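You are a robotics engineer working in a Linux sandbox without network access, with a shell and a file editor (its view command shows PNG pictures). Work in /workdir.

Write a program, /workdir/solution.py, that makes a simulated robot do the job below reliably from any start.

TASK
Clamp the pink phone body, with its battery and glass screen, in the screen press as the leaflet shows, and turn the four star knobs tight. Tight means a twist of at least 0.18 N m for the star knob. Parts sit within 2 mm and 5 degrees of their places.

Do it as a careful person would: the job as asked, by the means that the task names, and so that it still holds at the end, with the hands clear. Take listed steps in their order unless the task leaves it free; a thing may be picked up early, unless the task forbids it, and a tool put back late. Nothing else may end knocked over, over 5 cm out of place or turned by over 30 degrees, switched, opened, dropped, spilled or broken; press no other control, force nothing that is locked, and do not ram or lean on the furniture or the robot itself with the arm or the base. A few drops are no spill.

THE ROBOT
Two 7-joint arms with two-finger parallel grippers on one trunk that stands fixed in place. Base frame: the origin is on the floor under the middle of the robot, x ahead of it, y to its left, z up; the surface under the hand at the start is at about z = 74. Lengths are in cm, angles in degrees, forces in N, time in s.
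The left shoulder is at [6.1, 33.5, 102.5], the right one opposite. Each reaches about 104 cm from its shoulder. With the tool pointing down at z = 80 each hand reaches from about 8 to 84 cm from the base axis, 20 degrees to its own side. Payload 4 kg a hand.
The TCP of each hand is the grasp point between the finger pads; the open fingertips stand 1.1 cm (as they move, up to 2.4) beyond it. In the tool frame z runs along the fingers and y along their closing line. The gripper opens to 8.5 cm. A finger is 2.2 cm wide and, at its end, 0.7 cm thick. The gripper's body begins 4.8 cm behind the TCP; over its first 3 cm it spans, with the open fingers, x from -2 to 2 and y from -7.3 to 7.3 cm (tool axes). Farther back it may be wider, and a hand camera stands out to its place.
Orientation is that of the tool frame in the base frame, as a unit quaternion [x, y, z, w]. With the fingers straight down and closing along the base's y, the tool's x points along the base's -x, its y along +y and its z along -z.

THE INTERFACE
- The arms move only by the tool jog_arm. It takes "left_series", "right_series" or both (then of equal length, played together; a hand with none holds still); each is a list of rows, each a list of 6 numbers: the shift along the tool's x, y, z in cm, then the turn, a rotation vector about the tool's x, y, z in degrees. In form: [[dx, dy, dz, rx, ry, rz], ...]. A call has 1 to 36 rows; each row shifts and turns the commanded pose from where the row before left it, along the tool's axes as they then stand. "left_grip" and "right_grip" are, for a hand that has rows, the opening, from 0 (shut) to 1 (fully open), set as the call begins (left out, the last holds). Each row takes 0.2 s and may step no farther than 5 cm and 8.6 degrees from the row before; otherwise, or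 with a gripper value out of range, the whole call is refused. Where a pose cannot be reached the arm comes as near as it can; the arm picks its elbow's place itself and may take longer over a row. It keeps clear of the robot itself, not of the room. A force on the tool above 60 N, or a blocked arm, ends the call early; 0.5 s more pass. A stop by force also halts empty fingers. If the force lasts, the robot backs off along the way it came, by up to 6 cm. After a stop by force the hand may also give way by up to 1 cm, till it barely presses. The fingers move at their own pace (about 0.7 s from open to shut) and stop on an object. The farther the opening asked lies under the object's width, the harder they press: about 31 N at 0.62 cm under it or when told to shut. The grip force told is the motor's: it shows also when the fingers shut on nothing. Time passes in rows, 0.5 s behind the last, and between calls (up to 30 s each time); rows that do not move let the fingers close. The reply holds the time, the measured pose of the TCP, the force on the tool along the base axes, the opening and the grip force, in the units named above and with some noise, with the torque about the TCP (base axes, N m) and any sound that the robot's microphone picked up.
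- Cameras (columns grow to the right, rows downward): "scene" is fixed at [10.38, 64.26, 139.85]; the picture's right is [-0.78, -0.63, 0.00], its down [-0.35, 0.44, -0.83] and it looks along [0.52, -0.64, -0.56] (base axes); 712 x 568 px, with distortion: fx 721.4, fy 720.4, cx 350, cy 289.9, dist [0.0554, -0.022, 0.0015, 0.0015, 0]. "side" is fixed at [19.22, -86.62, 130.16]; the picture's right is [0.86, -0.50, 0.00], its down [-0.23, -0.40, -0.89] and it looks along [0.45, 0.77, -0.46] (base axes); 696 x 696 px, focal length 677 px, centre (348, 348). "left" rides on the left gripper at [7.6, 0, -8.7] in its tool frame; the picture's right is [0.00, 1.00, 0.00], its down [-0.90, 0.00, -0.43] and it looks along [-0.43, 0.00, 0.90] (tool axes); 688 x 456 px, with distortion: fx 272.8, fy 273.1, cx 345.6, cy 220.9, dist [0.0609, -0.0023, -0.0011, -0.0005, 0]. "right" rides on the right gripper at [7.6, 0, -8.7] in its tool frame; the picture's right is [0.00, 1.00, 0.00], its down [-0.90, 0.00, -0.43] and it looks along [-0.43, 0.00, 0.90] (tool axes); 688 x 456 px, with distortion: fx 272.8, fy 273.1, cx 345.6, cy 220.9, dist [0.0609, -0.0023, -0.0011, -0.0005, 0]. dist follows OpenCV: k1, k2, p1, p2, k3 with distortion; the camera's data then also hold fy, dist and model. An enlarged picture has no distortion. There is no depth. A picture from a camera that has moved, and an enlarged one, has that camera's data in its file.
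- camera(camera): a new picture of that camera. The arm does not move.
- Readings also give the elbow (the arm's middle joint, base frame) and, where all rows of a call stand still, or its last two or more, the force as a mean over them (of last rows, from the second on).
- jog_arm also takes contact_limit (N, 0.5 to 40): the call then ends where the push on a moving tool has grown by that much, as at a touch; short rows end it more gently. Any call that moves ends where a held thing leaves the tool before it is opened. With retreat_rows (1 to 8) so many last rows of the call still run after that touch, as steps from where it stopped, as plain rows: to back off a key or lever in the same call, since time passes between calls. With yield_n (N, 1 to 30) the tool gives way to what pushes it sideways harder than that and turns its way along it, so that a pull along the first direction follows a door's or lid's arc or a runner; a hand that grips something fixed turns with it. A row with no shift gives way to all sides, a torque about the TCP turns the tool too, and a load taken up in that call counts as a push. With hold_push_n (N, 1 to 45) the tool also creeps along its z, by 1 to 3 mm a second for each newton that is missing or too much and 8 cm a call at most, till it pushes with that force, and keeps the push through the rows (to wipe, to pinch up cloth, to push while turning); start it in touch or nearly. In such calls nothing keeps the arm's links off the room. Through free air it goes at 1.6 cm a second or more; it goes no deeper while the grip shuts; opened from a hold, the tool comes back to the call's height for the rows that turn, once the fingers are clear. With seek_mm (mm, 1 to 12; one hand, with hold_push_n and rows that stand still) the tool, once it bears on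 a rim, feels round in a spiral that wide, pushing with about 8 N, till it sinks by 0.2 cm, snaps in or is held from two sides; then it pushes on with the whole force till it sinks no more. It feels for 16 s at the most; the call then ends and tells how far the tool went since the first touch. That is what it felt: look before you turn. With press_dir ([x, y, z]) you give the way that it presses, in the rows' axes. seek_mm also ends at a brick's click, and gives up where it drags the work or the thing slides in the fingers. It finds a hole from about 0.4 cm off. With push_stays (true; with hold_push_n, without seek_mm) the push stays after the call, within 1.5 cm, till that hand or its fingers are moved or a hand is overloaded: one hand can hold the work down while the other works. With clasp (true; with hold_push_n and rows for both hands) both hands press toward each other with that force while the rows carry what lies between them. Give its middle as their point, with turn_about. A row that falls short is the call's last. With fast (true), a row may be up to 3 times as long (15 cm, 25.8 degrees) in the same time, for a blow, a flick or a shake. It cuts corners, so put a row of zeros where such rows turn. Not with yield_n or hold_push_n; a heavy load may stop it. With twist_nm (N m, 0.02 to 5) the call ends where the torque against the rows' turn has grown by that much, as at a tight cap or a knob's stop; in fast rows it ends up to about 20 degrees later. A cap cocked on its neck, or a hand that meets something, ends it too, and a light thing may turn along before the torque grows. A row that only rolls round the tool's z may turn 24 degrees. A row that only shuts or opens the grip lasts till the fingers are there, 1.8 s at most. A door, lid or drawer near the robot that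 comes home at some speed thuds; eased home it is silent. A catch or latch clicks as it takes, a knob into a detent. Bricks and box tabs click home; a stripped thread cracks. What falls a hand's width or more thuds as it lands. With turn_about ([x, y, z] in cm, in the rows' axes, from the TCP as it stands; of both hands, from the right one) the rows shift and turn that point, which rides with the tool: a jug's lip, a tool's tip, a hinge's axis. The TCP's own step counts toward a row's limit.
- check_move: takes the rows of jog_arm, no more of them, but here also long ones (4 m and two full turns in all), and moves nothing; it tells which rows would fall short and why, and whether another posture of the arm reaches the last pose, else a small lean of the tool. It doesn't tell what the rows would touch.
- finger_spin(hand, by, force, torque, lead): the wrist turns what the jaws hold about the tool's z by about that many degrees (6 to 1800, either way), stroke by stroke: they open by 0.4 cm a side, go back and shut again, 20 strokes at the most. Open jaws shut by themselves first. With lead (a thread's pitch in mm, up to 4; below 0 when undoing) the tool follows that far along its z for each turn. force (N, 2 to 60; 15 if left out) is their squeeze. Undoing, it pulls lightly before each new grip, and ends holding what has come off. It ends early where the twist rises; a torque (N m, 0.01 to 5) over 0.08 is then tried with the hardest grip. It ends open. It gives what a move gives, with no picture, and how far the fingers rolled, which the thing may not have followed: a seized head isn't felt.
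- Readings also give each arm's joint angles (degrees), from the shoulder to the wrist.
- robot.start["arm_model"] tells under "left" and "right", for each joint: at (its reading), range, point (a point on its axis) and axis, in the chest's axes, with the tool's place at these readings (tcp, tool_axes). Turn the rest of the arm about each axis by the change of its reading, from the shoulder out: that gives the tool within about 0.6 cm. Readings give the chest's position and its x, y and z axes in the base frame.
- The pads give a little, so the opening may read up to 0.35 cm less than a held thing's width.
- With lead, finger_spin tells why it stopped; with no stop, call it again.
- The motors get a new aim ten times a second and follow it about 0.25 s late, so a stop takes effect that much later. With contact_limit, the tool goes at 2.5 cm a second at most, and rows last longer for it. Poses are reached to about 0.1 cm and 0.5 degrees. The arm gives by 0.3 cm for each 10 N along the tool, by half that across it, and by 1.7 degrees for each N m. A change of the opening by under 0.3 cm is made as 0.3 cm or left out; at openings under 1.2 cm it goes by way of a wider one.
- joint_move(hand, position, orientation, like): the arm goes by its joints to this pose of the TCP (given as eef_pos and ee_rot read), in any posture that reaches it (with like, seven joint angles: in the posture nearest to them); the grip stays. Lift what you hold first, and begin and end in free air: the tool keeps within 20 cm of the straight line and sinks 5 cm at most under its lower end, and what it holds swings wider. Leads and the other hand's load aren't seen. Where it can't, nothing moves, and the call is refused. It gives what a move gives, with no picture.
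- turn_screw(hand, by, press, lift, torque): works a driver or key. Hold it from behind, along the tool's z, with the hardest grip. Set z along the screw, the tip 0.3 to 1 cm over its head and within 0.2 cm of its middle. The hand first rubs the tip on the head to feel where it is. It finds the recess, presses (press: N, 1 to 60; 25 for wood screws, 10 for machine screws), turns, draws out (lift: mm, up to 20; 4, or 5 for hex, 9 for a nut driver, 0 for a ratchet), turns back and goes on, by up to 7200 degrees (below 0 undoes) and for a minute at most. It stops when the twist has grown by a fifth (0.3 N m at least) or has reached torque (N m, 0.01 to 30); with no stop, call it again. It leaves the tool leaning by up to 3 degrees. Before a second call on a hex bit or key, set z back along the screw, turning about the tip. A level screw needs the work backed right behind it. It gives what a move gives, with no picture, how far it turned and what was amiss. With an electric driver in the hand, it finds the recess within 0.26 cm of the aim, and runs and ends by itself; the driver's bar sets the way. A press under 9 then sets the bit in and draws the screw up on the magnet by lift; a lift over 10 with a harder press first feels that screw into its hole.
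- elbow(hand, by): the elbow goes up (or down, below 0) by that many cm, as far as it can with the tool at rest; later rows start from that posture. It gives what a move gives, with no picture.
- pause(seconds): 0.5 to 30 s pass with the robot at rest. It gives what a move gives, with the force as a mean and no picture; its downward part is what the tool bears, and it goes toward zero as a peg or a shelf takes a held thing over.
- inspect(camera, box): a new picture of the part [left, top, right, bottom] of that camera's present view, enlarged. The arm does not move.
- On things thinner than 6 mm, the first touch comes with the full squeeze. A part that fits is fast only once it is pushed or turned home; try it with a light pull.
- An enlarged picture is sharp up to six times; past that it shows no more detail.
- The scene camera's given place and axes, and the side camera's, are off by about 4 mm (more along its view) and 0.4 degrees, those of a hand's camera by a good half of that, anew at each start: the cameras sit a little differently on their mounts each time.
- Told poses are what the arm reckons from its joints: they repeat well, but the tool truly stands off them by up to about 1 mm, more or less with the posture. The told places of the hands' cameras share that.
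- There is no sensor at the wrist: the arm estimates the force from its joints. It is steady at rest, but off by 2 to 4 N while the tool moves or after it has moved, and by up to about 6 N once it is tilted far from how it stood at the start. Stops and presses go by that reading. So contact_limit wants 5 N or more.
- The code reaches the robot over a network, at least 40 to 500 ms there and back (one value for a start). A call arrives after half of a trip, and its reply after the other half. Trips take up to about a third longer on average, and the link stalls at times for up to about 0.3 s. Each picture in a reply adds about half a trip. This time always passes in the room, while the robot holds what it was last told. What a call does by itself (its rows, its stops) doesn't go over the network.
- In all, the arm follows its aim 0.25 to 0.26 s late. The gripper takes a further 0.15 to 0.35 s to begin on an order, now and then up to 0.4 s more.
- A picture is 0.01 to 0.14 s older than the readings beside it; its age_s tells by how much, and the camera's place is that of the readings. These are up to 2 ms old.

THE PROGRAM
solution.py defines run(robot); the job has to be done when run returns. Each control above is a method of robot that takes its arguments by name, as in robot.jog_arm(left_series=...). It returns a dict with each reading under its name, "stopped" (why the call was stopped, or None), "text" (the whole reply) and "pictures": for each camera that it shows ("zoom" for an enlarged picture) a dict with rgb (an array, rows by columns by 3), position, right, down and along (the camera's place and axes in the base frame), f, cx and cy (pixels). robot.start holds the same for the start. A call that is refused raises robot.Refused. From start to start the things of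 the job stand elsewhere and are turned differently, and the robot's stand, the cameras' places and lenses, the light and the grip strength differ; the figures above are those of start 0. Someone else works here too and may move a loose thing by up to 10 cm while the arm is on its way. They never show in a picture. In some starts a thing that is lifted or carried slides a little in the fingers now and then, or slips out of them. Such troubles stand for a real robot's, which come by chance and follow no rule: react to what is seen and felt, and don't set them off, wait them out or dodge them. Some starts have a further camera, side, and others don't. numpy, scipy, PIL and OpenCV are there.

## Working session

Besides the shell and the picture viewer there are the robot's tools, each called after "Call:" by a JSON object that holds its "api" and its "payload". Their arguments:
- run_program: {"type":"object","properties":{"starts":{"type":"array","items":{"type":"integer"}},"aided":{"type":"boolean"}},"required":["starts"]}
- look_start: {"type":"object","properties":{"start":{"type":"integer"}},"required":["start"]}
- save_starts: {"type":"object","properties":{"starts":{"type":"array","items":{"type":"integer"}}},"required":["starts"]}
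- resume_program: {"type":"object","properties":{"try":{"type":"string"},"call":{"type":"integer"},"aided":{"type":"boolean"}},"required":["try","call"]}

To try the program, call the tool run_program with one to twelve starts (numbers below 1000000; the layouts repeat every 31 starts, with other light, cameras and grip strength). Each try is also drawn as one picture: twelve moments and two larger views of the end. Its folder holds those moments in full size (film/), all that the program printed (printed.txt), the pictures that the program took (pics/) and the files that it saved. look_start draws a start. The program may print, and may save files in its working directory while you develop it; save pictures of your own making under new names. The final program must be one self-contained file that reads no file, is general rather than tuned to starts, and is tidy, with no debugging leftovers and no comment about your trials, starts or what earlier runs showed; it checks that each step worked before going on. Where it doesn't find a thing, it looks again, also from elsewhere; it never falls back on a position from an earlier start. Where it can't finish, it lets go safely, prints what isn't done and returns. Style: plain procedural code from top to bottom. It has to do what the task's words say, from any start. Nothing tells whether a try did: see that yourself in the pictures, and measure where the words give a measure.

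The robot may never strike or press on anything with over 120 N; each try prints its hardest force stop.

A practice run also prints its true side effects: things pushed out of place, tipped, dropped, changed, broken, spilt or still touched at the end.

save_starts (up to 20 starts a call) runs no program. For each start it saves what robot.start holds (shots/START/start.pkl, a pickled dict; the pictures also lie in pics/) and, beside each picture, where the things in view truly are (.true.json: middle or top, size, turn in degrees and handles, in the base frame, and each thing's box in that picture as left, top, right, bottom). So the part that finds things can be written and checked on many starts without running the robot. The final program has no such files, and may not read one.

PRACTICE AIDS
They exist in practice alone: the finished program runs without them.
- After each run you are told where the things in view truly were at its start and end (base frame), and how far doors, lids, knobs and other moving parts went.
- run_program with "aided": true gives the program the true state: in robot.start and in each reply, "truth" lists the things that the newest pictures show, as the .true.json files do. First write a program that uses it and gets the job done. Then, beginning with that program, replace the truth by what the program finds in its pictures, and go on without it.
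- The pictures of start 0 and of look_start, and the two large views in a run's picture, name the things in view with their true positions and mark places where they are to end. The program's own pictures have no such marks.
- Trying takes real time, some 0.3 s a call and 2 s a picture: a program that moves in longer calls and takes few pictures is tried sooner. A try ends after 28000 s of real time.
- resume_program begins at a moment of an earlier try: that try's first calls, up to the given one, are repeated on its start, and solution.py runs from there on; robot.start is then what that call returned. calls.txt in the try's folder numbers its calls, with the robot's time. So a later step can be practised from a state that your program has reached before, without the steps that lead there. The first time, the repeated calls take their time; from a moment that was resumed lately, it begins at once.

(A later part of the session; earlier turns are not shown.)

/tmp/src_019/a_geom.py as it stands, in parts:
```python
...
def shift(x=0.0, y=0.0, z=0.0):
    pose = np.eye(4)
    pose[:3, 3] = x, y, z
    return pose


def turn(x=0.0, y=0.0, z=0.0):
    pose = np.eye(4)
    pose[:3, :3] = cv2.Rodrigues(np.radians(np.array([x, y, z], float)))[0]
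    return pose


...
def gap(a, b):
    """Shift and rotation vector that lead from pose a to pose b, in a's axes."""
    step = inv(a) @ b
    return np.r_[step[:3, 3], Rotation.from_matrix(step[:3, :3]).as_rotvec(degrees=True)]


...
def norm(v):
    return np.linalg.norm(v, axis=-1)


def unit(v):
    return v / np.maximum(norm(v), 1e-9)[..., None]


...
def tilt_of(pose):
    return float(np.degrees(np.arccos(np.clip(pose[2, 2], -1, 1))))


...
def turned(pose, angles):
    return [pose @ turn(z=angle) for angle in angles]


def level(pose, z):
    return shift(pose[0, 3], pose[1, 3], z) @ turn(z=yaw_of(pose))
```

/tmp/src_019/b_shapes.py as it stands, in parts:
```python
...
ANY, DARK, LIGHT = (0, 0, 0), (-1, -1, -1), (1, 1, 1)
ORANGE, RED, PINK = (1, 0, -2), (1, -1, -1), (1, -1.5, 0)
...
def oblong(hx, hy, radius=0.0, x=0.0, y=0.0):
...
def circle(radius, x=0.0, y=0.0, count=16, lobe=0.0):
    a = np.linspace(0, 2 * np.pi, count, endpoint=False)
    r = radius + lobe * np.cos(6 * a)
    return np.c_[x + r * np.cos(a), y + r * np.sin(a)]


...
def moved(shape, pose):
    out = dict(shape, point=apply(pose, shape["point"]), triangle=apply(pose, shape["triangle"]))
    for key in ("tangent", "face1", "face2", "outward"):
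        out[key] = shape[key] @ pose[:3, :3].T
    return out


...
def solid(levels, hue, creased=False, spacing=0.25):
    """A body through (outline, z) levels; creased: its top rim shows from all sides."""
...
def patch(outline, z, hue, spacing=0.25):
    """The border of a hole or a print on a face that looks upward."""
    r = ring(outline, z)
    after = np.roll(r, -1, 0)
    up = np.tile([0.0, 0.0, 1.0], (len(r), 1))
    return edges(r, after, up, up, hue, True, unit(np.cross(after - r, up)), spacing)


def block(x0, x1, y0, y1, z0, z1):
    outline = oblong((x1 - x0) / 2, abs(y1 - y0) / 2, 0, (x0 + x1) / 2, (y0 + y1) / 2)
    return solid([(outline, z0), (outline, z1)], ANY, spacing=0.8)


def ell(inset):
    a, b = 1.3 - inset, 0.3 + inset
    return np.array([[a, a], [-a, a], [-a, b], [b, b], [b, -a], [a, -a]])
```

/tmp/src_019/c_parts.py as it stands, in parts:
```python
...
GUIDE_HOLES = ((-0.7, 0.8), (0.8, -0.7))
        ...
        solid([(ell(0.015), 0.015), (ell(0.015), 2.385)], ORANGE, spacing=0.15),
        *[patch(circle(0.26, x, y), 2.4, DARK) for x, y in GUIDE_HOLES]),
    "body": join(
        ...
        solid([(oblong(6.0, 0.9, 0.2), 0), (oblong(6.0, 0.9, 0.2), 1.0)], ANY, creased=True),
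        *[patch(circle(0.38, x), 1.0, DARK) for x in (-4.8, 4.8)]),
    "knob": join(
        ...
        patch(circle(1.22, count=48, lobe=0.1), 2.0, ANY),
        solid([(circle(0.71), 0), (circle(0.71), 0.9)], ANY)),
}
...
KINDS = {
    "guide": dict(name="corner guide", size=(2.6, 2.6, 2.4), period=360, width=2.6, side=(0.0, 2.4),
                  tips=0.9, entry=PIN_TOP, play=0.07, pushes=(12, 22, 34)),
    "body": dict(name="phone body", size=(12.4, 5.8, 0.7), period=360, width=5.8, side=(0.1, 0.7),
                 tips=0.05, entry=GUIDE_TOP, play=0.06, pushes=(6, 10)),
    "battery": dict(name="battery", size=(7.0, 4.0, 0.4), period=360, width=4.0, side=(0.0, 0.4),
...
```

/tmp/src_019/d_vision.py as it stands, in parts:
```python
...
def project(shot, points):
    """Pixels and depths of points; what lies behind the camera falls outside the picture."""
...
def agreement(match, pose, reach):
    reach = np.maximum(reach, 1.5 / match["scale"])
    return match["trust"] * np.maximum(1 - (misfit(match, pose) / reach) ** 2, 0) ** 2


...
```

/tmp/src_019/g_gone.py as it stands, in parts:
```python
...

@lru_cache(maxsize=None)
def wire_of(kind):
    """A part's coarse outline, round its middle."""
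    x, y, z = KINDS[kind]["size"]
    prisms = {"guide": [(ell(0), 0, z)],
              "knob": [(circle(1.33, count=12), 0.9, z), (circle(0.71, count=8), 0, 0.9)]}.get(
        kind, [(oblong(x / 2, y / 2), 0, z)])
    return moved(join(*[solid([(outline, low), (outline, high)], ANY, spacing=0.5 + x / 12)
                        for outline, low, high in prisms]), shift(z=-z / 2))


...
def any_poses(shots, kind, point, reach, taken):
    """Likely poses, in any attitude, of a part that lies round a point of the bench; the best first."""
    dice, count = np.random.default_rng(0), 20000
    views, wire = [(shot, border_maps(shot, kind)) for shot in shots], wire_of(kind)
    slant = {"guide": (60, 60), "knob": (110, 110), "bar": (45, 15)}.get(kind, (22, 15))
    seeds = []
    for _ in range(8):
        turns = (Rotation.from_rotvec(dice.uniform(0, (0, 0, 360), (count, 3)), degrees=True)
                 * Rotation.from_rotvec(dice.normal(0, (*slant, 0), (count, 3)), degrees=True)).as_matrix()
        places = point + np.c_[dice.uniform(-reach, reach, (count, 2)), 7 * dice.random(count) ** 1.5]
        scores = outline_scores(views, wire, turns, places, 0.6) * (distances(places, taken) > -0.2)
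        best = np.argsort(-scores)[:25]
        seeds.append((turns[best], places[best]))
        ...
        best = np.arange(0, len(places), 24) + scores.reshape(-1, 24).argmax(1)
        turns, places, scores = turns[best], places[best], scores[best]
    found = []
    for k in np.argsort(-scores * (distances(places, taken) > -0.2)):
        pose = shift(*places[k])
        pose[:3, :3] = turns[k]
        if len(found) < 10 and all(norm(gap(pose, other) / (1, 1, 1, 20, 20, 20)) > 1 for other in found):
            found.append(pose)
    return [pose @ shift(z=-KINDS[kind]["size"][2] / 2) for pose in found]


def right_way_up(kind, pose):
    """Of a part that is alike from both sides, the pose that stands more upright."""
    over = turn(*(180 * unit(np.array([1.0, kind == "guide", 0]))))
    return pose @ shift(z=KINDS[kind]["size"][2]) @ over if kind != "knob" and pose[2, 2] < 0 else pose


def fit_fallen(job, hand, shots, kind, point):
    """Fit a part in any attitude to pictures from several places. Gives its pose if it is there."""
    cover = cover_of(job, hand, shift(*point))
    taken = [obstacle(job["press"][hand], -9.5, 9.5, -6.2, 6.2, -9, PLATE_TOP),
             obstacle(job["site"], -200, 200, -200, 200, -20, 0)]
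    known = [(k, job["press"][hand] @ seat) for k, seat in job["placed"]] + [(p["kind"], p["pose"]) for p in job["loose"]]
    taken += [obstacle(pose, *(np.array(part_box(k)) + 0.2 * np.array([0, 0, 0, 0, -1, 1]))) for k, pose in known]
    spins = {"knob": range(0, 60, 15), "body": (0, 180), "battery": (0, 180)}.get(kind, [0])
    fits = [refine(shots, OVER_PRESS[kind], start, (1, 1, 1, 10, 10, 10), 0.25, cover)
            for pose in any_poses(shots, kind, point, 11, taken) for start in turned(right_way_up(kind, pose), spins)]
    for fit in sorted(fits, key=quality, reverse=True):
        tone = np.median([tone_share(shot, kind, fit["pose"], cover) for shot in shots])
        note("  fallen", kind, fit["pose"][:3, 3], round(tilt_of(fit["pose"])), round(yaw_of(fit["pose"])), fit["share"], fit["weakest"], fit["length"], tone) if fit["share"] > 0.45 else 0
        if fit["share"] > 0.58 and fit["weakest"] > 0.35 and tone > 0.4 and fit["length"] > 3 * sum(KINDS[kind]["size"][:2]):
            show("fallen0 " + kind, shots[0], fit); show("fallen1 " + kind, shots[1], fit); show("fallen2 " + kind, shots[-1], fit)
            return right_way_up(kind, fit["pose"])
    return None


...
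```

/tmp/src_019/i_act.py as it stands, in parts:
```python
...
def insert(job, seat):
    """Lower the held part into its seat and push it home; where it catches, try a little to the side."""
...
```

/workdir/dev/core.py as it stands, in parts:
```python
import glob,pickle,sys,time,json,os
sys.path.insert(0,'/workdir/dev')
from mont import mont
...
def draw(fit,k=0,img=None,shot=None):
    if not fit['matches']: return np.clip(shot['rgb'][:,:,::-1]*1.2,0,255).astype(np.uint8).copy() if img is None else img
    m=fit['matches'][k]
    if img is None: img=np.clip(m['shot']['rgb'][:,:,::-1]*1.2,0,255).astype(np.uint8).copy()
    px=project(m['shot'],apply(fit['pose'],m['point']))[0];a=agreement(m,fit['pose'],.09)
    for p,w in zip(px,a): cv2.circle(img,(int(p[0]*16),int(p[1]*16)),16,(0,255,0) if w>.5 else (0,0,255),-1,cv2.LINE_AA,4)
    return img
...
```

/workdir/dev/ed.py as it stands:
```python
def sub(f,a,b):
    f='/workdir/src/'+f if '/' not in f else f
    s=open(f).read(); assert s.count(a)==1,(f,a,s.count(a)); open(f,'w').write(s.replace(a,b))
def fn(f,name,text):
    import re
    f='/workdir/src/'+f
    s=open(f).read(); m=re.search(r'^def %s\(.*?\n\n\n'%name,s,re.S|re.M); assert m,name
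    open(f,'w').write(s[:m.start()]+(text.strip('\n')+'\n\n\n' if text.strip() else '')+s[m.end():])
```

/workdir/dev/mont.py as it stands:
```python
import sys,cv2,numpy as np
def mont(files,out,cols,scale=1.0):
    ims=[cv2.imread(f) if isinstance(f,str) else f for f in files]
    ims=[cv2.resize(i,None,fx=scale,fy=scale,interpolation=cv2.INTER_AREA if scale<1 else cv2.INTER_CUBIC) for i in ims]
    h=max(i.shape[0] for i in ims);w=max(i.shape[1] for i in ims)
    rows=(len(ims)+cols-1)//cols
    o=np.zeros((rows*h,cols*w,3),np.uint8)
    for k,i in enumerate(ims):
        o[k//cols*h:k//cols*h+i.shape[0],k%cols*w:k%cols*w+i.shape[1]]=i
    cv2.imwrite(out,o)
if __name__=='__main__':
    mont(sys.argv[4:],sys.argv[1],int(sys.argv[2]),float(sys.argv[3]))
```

View /workdir/view/a.png

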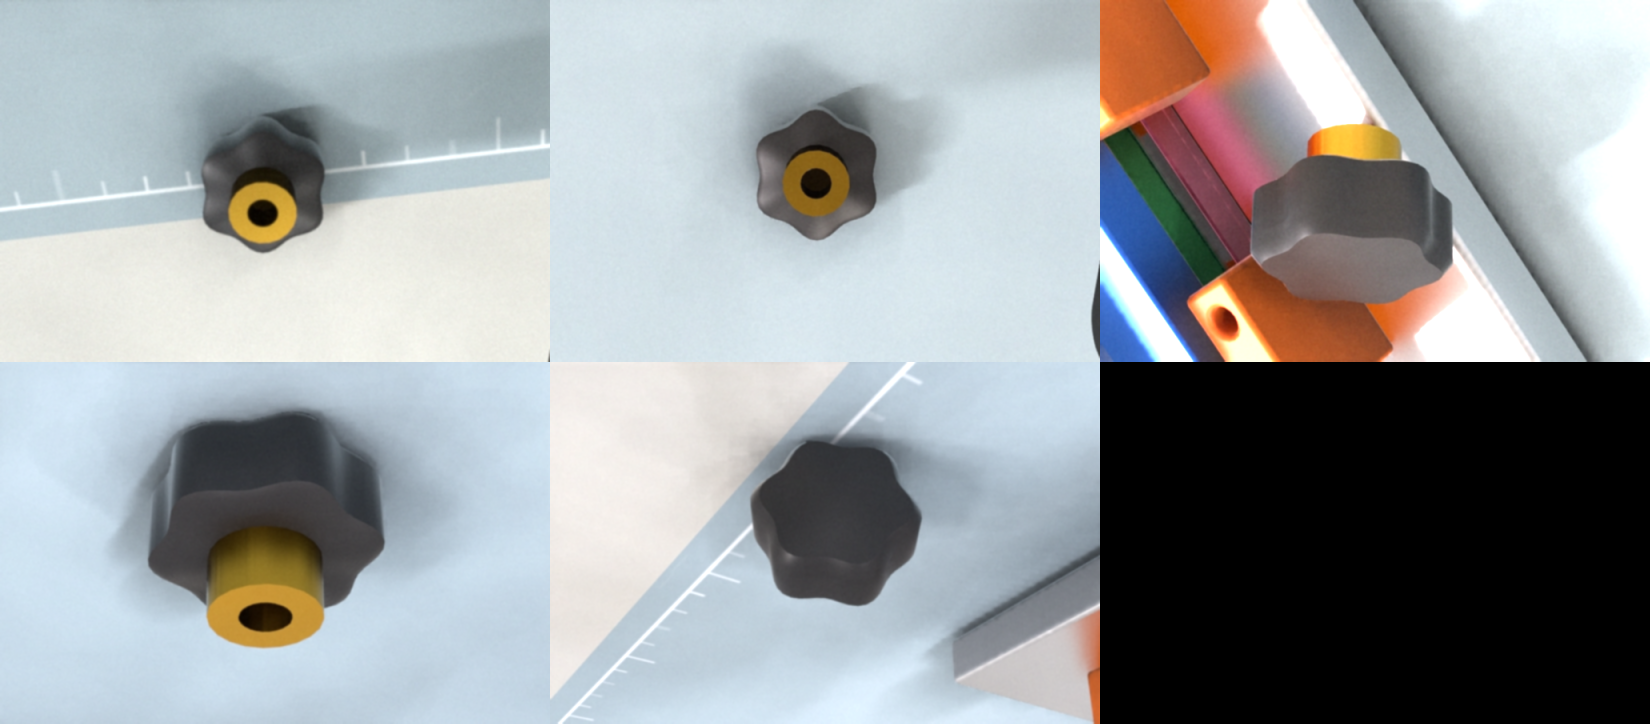

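```bash
cd /workdir; cat > /tmp/e1.py <<'E'
import sys;sys.path.insert(0,'/workdir/dev')
from ed import *
sub('c_parts.py','''        *[patch(circle(0.26, x, y), 2.4, DARK) for x, y in GUIDE_HOLES]),''','''        *[patch(circle(0.26, x, y), 2.4, DARK) for x, y in GUIDE_HOLES],
        *[underside(circle(0.26, x, y), DARK) for x, y in GUIDE_HOLES]),''')
sub('c_parts.py','''        *[patch(circle(0.38, x), 1.0, DARK) for x in (-4.8, 4.8)]),''','''        *[patch(circle(0.38, x), 1.0, DARK) for x in (-4.8, 4.8)],
        *[underside(circle(0.38, x), DARK) for x in (-4.8, 4.8)]),''')
sub('c_parts.py','''        solid([(circle(0.71), 0), (circle(0.71), 0.9)], ANY)),''','''        solid([(circle(0.71), 0), (circle(0.71), 0.9)], ANY),
        underside(circle(0.71), ORANGE), underside(circle(0.33), DARK)),''')
sub('b_shapes.py','''def block(''','''def underside(outline, hue):
    """The same on the foot of a part."""
    return moved(patch(outline[::-1] * (1, -1), 0, hue), turn(x=180))


def block(''')
E
python /tmp/e1.py; cat > dev/l3.py <<'E'
from core import *
import core
ims=[]
def show(tag,shot,fit):
    k=[i for i,m in enumerate(fit['matches']) if m['shot'] is shot]
    if k:
        im=draw(fit,k[0]);c=project(shot,fit['pose'][None,:3,3])[0][0];r=150 if 'bar' in tag else 60
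        ims.append(cv2.resize(cv2.getRectSubPix(im,(2*r,2*r),tuple(c)),(300,300)))
core.show=show
_q=core.quality
for a in sys.argv[1:]:
    r,n=a.split(':');r=r if '_' in r else '019_start'+r
    j=pickle.load(open('runs/%s/loc_%04d.pkl'%(r,int(n)),'rb'));shots=j['shots']
    for s in shots: s['gx']=cv2.Sobel(s['rgb'],cv2.CV_32F,1,0)/8;s['gy']=cv2.Sobel(s['rgb'],cv2.CV_32F,0,1)/8
    print(a,j['seek']);t=time.time()
    h,k,pt=j['seek'][:3]
    p=fit_fallen(j,h,shots,k,pt);print(' ->',None if p is None else (p[:3,3],round(tilt_of(p))),round(time.time()-t))
if ims: mont(ims,'view/a.png',6,0.9)
E
python dev/l3.py 7:872 7:883 9:1049 9:1062 1:647 1:734 1:752 2>&1 | cut -c1-110
```

```text
7:872 ('left', 'knob', array([47.858, 10.445, 73.929]))
     fallen knob [48.26   9.631 73.64 ] 31 48 0.525 0.451 62.677 0.95
     fallen knob [48.245  9.63  73.651] 31 47 0.529 0.44 64.334 0.953
     fallen knob [48.261  9.631 73.639] 31 -132 0.516 0.444 62.602 0.95
     fallen knob [48.278  9.626 73.639] 31 176 0.515 0.443 62.316 0.95
     fallen knob [48.364  9.725 73.676] 29 48 0.494 0.385 65.606 0.934
     fallen knob [48.497  9.675 73.777] 37 -73 0.47 0.33 65.55 0.916
 -> None 7
7:883 ('left', 'knob', array([47.985, 10.236, 73.929]))
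 -> None 7
9:1049 ('right', 'knob', array([ 67.332, -14.029,  73.946]))
 -> None 6
9:1062 ('right', 'knob', array([ 67.438, -14.272,  73.946]))
 -> None 7
1:647 ('right', 'bar', array([ 49.859, -10.704,  73.938]))
     fallen bar [ 48.776 -11.954  74.833] 84 -40 0.714 0.193 101.371 1.0
     fallen bar [ 48.768 -11.96   74.837] 84 140 0.711 0.192 104.478 1.0
     fallen bar [ 48.735 -11.969  75.084] 84 -40 0.604 0.173 104.478 1.0
     fallen bar [ 48.662 -11.978  75.572] 83 139 0.588 0.199 104.478 1.0
     fallen bar [ 48.73  -11.955  75.015] 84 140 0.58 0.14 104.944 1.0
     fallen bar [ 48.701 -12.008  75.509] 83 -41 0.566 0.122 103.49 1.0
     fallen bar [ 48.671 -11.981  75.521] 83 -41 0.562 0.107 104.631 1.0
     fallen bar [ 48.509 -11.872  75.697] 83 139 0.519 0.146 103.89 1.0
     fallen bar [ 48.752 -12.056  75.604] 84 141 0.525 0.115 105.878 1.0
 -> None 4
1:734 ('right', 'bar', array([ 79.536, -29.968,  73.938]))
     fallen bar [ 81.66  -19.357  76.959] 81 94 0.518 0.448 76.627 1.0
     fallen bar [ 82.164 -18.629  74.453] 76 90 0.581 0.314 83.319 1.0
     fallen bar [ 81.913 -18.89   75.429] 82 -89 0.586 0.244 80.868 1.0
     fallen bar [ 82.182 -16.816  74.486] 78 88 0.536 0.248 83.519 1.0
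     fallen bar [ 81.752 -18.878  76.555] 81 -93 0.473 0.105 89.425 0.992
 -> None 5
1:752 ('right', 'bar', array([82.102, -7.651, 73.938]))
     fallen bar [82.407 -3.324 73.713] 82 -90 0.755 0.309 92.418 1.0
     fallen bar [82.414 -0.684 73.837] 81 90 0.721 0.147 92.418 1.0
     fallen bar [ 82.059 -10.776  75.443] 88 90 0.699 0.14 92.418 1.0
     fallen bar [82.066 -9.27  75.48 ] 88 -90 0.701 0.128 92.418 1.0
     fallen bar [82.46   1.945 73.532] 79 -91 0.628 0.251 92.418 1.0
     fallen bar [ 82.579 -10.16   73.352] 72 90 0.698 0.07 119.881 1.0
     fallen bar [83.127  0.034 73.88 ] 9 90 0.651 0.144 115.673 1.0
     fallen bar [82.356  0.366 73.85 ] 76 88 0.597 0.167 122.834 1.0
     fallen bar [82.443  1.545 75.753] 73 89 0.647 0.062 122.681 1.0
     fallen bar [82.469 -9.288 73.69 ] 66 -90 0.558 0.086 122.681 1.0
 -> None 5
```

View /workdir/view/a.png

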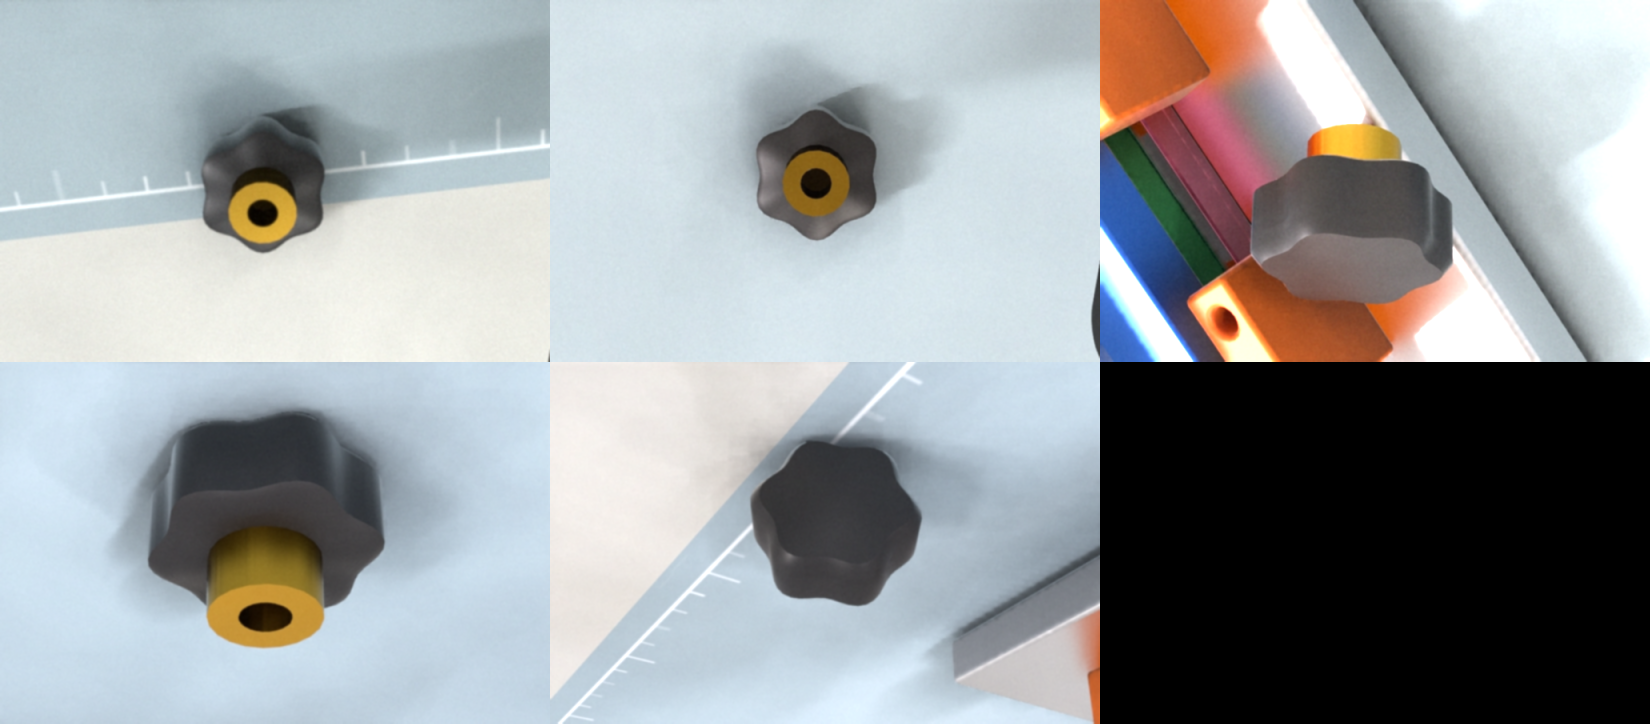

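```bash
cd /workdir; cat > /tmp/e1.py <<'E'
import sys;sys.path.insert(0,'/workdir/dev')
from ed import *
fn('g_gone.py','wire_of','''
def wire_of(kind):
    """A part's coarse outline, round its middle; of a knob, the head alone."""
    x, y, z = KINDS[kind]["size"]
    outline = {"guide": ell(0), "knob": circle(1.33, count=12)}.get(kind, oblong(x / 2, y / 2))
    half = z - middle_of(kind)
    return solid([(outline, -half), (outline, half)], ANY, spacing=0.5 + x / 12)
''')
sub('g_gone.py','''@lru_cache(maxsize=None)
def wire_of''','''def middle_of(kind):
    return 1.42 if kind == "knob" else KINDS[kind]["size"][2] / 2


@lru_cache(maxsize=None)
def wire_of''')
sub('g_gone.py','''    return [pose @ shift(z=-KINDS[kind]["size"][2] / 2) for pose in found]''','''    return [pose @ shift(z=-middle_of(kind)) for pose in found]''')
sub('g_gone.py','''"knob": (110, 110)''','''"knob": (50, 50)''')
fn('g_gone.py','right_way_up','''
def turned_over(kind, pose):
    return pose @ shift(z=2 * middle_of(kind)) @ turn(*(180 * unit(np.array([1.0, kind == "guide", 0]))))


def right_way_up(kind, pose):
    """Of a part that is alike from both sides, the pose that stands more upright."""
    return turned_over(kind, pose) if kind != "knob" and pose[2, 2] < 0 else pose


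def look_alikes(kind, pose):
    """The poses in which a part has the same coarse outline."""
    if kind == "knob":
        return turned(pose, range(0, 60, 15)) + turned(turned_over(kind, pose), range(0, 60, 15))
    return turned(right_way_up(kind, pose), (0, 180) if kind in ("body", "battery") else [0])
''')
sub('g_gone.py','''    spins = {"knob": range(0, 60, 15), "body": (0, 180), "battery": (0, 180)}.get(kind, [0])
''','')
sub('g_gone.py','turned(right_way_up(kind, pose), spins)]','look_alikes(kind, pose)]')
E
python /tmp/e1.py; cat > dev/l3.py <<'E'
from core import *
import core
ims=[];fits=[]
_r=core.refine
def refine2(*a,**k):
    f=_r(*a,**k);fits.append(f);return f
core.refine=refine2;core.note=lambda *a:0
for a in sys.argv[1:]:
    r,n=a.split(':');r=r if '_' in r else '019_start'+r
    j=pickle.load(open('runs/%s/loc_%04d.pkl'%(r,int(n)),'rb'));shots=j['shots']
    for s in shots: s['gx']=cv2.Sobel(s['rgb'],cv2.CV_32F,1,0)/8;s['gy']=cv2.Sobel(s['rgb'],cv2.CV_32F,0,1)/8
    t=time.time();fits.clear()
    h,k,pt=j['seek'][:3]
    p=fit_fallen(j,h,shots,k,pt);print(a,k,' ->',None if p is None else (p[:3,3],round(tilt_of(p))),round(time.time()-t))
    fits.sort(key=quality,reverse=True);shown=[]
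    for f in fits:
        if len(shown)<2 and all(norm(gap(f['pose'],g)[:3])>.5 or f['pose'][:3,2]@g[:3,2]<.95 for g in shown) and f['matches']:
            shown.append(f['pose'])
            L=sum(np.bincount(m['group'],m['length'],3) for m in f['matches']);F=sum(np.bincount(m['group'],agreement(m,f['pose'],.09)*m['length'],3) for m in f['matches'])
            print('    ',f['pose'][:3,3].round(1),round(tilt_of(f['pose'])),'%.2f %.2f'%(f['share'],f['weakest']),L.round(),(F/np.maximum(L,.01)).round(2))
    fit=fits[0]
    for i,m in enumerate(fit['matches']+[fit['matches'][-1]]*(3-len(fit['matches']))):
        im=draw(fit,min(i,len(fit['matches'])-1));c=project(m['shot'],fit['pose'][None,:3,3])[0][0];r=60 if k in('guide','knob') else 150
        im=cv2.resize(cv2.getRectSubPix(im,(2*r,2*r),tuple(c)),(300,300));cv2.putText(im,a,(5,20),0,.6,(0,255,255),2);ims.append(im)
if ims: mont(ims,'view/a.png',6 if len(ims)<25 else 9,0.9 if len(ims)<25 else .6)
E
python dev/l3.py 7:872 7:883 9:1049 9:1062 1:647 1:734 1:752 9:746 2>&1 | cut -c1-110
```

```text
7:872 knob  -> (array([47.966, 10.228, 75.973]), 180) 6
     [48.  10.2 76. ] 180 0.70 0.64 [36. 18. 19.] [0.74 0.72 0.63]
     [48.  10.3 73.4] 1 0.58 0.38 [24. 11. 24.] [0.78 0.63 0.37]
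7:883 knob  -> (array([47.951, 10.205, 75.99 ]), 179) 6
     [48.  10.2 76. ] 179 0.72 0.64 [36. 18. 19.] [0.76 0.73 0.63]
     [47.9 10.3 73.4] 4 0.60 0.40 [24. 11. 24.] [0.78 0.69 0.39]
9:1049 knob  -> (array([ 67.456, -14.308,  76.034]), 180) 6
     [ 67.5 -14.3  76. ] 180 0.75 0.71 [41. 18. 19.] [0.78 0.72 0.7 ]
     [ 67.5 -14.3  73.5] 2 0.60 0.38 [27. 11. 24.] [0.75 0.76 0.37]
9:1062 knob  -> None 6
     [ 67.3 -13.6  73.7] 34 0.50 0.40 [30. 12. 24.] [0.57 0.55 0.39]
     [ 67.8 -15.2  75.7] 134 0.37 0.24 [38. 15. 19.] [0.45 0.38 0.22]
1:647 bar  -> None 5
     [ 48.8 -12.   74.8] 84 0.71 0.19 [13. 83.  5.] [0.63 0.76 0.11]
     [ 48.7 -12.   75.6] 83 0.59 0.20 [16. 83.  5.] [0.44 0.64 0.11]
1:734 bar  -> None 4
     [ 81.7 -19.4  77. ] 81 0.52 0.45 [ 8. 66.  2.] [0.41 0.54 0.36]
     [ 82.2 -18.6  74.5] 76 0.58 0.31 [ 9. 69.  5.] [0.28 0.64 0.3 ]
1:752 bar  -> None 4
     [82.4 -3.3 73.7] 82 0.75 0.31 [16. 71.  5.] [0.33 0.89 0.24]
     [82.4 -0.7 73.8] 81 0.72 0.15 [16. 71.  5.] [0.27 0.87 0.06]
9:746 bar  -> (array([50.748, 11.985, 74.095]), 2) 4
     [50.7 12.  74.1] 2 0.80 0.67 [15. 81. 12.] [0.72 0.83 0.65]
     [50.8 11.1 74.1] 2 0.64 0.06 [15. 83. 13.] [0.31 0.8  0.02]
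```

View /workdir/view/a.png

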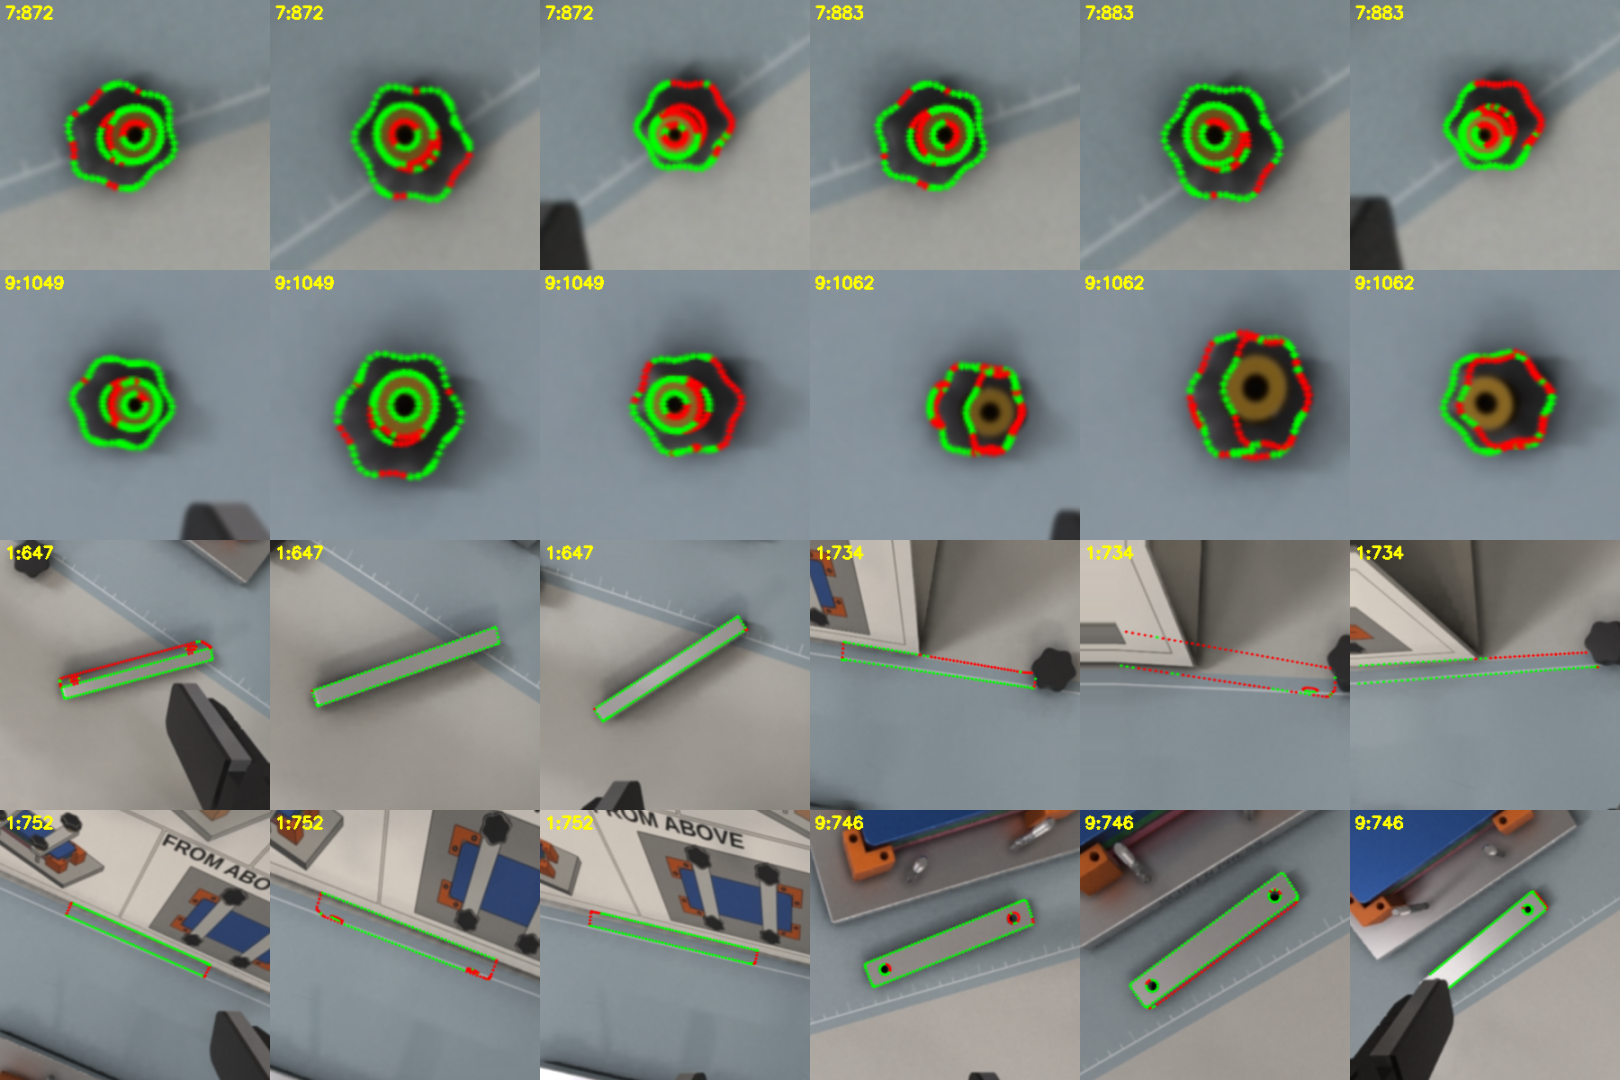

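```bash
cd /workdir; cat > /tmp/e1.py <<'E'
import sys;sys.path.insert(0,'/workdir/dev')
from ed import *
sub('g_gone.py','''    return [pose @ shift(z=-middle_of(kind)) for pose in found]''','''    found += [level(pose, pose[2, 3]) for pose in found[:2]]
    return [pose @ shift(z=-middle_of(kind)) for pose in found]''')
E
python /tmp/e1.py; (python dev/l3.py 1:162 7:84 7:98 7:120 7:176 7:237 8:82 8:98 8:186 8:227 8:276 8:282 9:82 9:195 9:265 9:313 7:746 7:822 7:859 9:842 9:894 9:916 9:1036 9:1062 9:1101 9:1124 9:1135 9:1144 2>&1 | cut -c1-110)
```

```text
1:162 guide  -> None 6
     [67.2  0.8 74.5] 77 0.45 0.31 [8. 0. 1.] [0.52 0.   0.  ]
     [ 61.6 -11.   78. ] 80 0.33 0.35 [29. 14.  0.] [0.33 0.32 0.  ]
7:84 guide  -> (array([58.351, -3.947, 75.356]), 89) 6
     [58.8 -1.6 75.4] 91 0.70 0.58 [37. 15.  4.] [0.68 0.79 0.52]
     [59.  -1.7 73.6] 87 0.61 0.34 [30. 12.  6.] [0.69 0.57 0.29]
7:98 guide  -> (array([62.216, -3.222, 75.256]), 90) 6
     [62.2 -3.2 75.3] 90 0.65 0.44 [33. 15.  3.] [0.65 0.72 0.35]
     [62.3 -3.2 73.6] 89 0.49 0.25 [28. 15.  6.] [0.57 0.47 0.19]
7:120 guide  -> (array([48.575, -1.507, 73.835]), 1) 6
     [48.6 -1.5 73.8] 1 0.72 0.68 [30. 15. 10.] [0.7  0.81 0.66]
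     [47.5 -1.6 75. ] 84 0.44 0.26 [28. 15.  6.] [0.47 0.49 0.2 ]
7:176 guide  -> (array([57.655,  9.406, 75.579]), 8) 6
     [57.7  9.4 75.6] 8 0.65 0.58 [34. 15. 10.] [0.66 0.57 0.78]
     [57.3 10.6 76.9] 92 0.44 0.16 [31. 12.  6.] [0.5  0.46 0.1 ]
7:237 guide  -> None 6
     [59.2  3.8 78.3] 89 0.41 0.21 [36. 11.  2.] [0.41 0.49 0.  ]
     [57.8  3.9 77.3] 15 0.34 0.19 [34. 14. 10.] [0.36 0.43 0.15]
8:82 guide  -> (array([ 60.434, -21.722,  75.288]), 90) 6
     [ 60.6 -19.3  75.3] 90 0.68 0.41 [28. 13.  4.] [0.71 0.73 0.34]
     [ 61.2 -19.4  75.3] 90 0.52 0.44 [29.  9.  5.] [0.55 0.49 0.39]
8:98 guide  -> (array([ 59.965, -21.636,  75.349]), 90) 6
     [ 60.  -21.6  75.3] 90 0.62 0.36 [35. 15.  6.] [0.6  0.8  0.31]
     [ 60.1 -19.2  75.4] 90 0.62 0.35 [35. 15.  6.] [0.68 0.62 0.3 ]
8:186 guide  -> (array([ 70.857, -11.506,  75.374]), 90) 6
     [ 70.9 -11.5  75.4] 90 0.69 0.60 [34. 12.  3.] [0.7  0.7  0.53]
     [ 71.7 -13.8  73.9] 92 0.60 0.19 [29.  6.  3.] [0.62 0.75 0.06]
8:227 guide  -> None 6
     [ 70.9 -11.5  75.4] 90 0.72 0.31 [32. 13.  6.] [0.77 0.81 0.25]
     [ 70.9 -11.6  73.9] 77 0.53 0.34 [19. 15.  3.] [0.74 0.32 0.29]
8:276 guide  -> None 6
     [ 70.8 -11.5  75.3] 89 0.67 0.26 [37. 14.  6.] [0.71 0.79 0.2 ]
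     [ 70.3 -11.7  75.3] 89 0.43 0.24 [35. 15.  6.] [0.57 0.21 0.2 ]
8:282 guide  -> None 6
     [ 70.9 -11.5  75.3] 90 0.69 0.33 [32. 13.  8.] [0.74 0.79 0.29]
     [ 70.3 -11.7  75.3] 89 0.52 0.34 [29. 14.  6.] [0.67 0.32 0.3 ]
9:82 guide  -> (array([58.146,  1.748, 75.463]), 1) 6
     [58.1  1.7 75.5] 1 0.80 0.75 [37. 15. 10.] [0.78 0.74 0.95]
     [57.   1.9 76.5] 90 0.48 0.44 [30. 14.  0.] [0.43 0.58 0.  ]
9:195 guide  -> (array([48.927, 12.268, 73.992]), 0) 6
     [48.9 12.3 74. ] 0 0.82 0.76 [32. 15. 10.] [0.76 0.86 0.94]
     [49.5 11.3 75.2] 89 0.42 0.26 [30. 14. 10.] [0.42 0.56 0.22]
9:265 guide  -> None 6
     [58.5 15.1 76.8] 89 0.55 0.20 [32. 15.  6.] [0.57 0.68 0.13]
     [60.8 15.9 76.8] 91 0.55 0.19 [32. 15.  6.] [0.68 0.45 0.13]
9:313 guide  -> (array([60.766, 15.889, 76.962]), 90) 6
     [60.8 15.9 77. ] 90 0.61 0.41 [25. 13.  3.] [0.66 0.57 0.32]
     [58.5 15.1 77. ] 90 0.61 0.40 [25. 13.  3.] [0.65 0.59 0.31]
7:746 knob  -> (array([61.428, -5.467, 76.044]), 178) 5
     [61.4 -5.5 76. ] 178 0.65 0.63 [37. 18. 19.] [0.63 0.65 0.69]
     [61.3 -5.5 73.5] 5 0.55 0.47 [27. 11. 24.] [0.64 0.51 0.46]
7:822 knob  -> (array([47.983, 10.227, 75.942]), 178) 6
     [48.  10.2 75.9] 178 0.70 0.64 [33. 16. 19.] [0.76 0.63 0.66]
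     [47.8 10.7 73.5] 22 0.55 0.44 [21. 12. 23.] [0.65 0.59 0.43]
7:859 knob  -> None 6
     [64.7 12.4 75.9] 82 0.34 0.26 [10.  5.  4.] [0.22 0.37 0.56]
     [64.7 12.8 74.8] 68 0.30 0.27 [7. 5. 4.] [0.28 0.21 0.47]
9:842 knob  -> (array([59.752,  0.803, 75.858]), 47) 6
     [59.8  0.8 75.9] 47 0.67 0.64 [30. 12. 24.] [0.63 0.74 0.68]
     [58.4  1.1 75.7] 15 0.38 0.37 [28. 11. 24.] [0.4  0.38 0.35]
9:894 knob  -> (array([59.767,  0.808, 75.893]), 47) 6
     [59.8  0.8 75.9] 47 0.77 0.74 [26. 12. 24.] [0.76 0.88 0.73]
     [58.9  1.  75.5] 7 0.38 0.32 [24. 10. 24.] [0.43 0.4  0.31]
9:916 knob  -> (array([48.848,  7.758, 74.098]), 1) 6
     [48.8  7.8 74.1] 1 0.70 0.45 [26. 11. 24.] [0.89 0.82 0.44]
     [49.2  8.1 74.2] 21 0.56 0.36 [29. 11. 24.] [0.69 0.7  0.34]
9:1036 knob  -> (array([55.73 ,  6.458, 79.683]), 1) 6
     [55.7  6.5 79.7] 1 0.82 0.70 [26. 11. 24.] [0.9  0.92 0.69]
     [65.3  6.4 79.7] 1 0.81 0.68 [23. 11. 24.] [0.92 0.85 0.68]
9:1062 knob  -> (array([ 67.453, -14.315,  76.054]), 180) 6
     [ 67.5 -14.3  76.1] 180 0.78 0.73 [38. 18. 19.] [0.81 0.76 0.73]
     [ 67.4 -14.3  73.5] 0 0.63 0.38 [29. 11. 24.] [0.8  0.77 0.37]
9:1101 knob  -> (array([ 67.447, -14.317,  76.035]), 180) 6
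     [ 67.4 -14.3  76. ] 180 0.77 0.72 [39. 18. 19.] [0.79 0.78 0.71]
     [ 67.7 -15.   73.7] 32 0.60 0.45 [28. 12. 24.] [0.7  0.7  0.44]
9:1124 knob  -> (array([48.867,  3.549, 75.449]), 90) 6
     [48.9  3.5 75.4] 90 0.65 0.53 [31. 15.  6.] [0.69 0.62 0.5 ]
     [47.4  6.  75.2] 86 0.46 0.45 [29. 13.  8.] [0.47 0.46 0.42]
9:1135 knob  -> None 6
     [81.1 13.4 77.7] 109 0.39 0.32 [30. 13. 16.] [0.41 0.45 0.3 ]
     [78.4 14.1 76.9] 72 0.34 0.34 [28. 13.  0.] [0.33 0.36 0.  ]
9:1144 knob  -> (array([48.849,  3.55 , 75.435]), 90) 6
     [48.8  3.5 75.4] 90 0.68 0.56 [31. 15. 15.] [0.72 0.71 0.55]
     [47.3  5.9 75.4] 85 0.48 0.44 [29. 13.  8.] [0.53 0.44 0.4 ]
```

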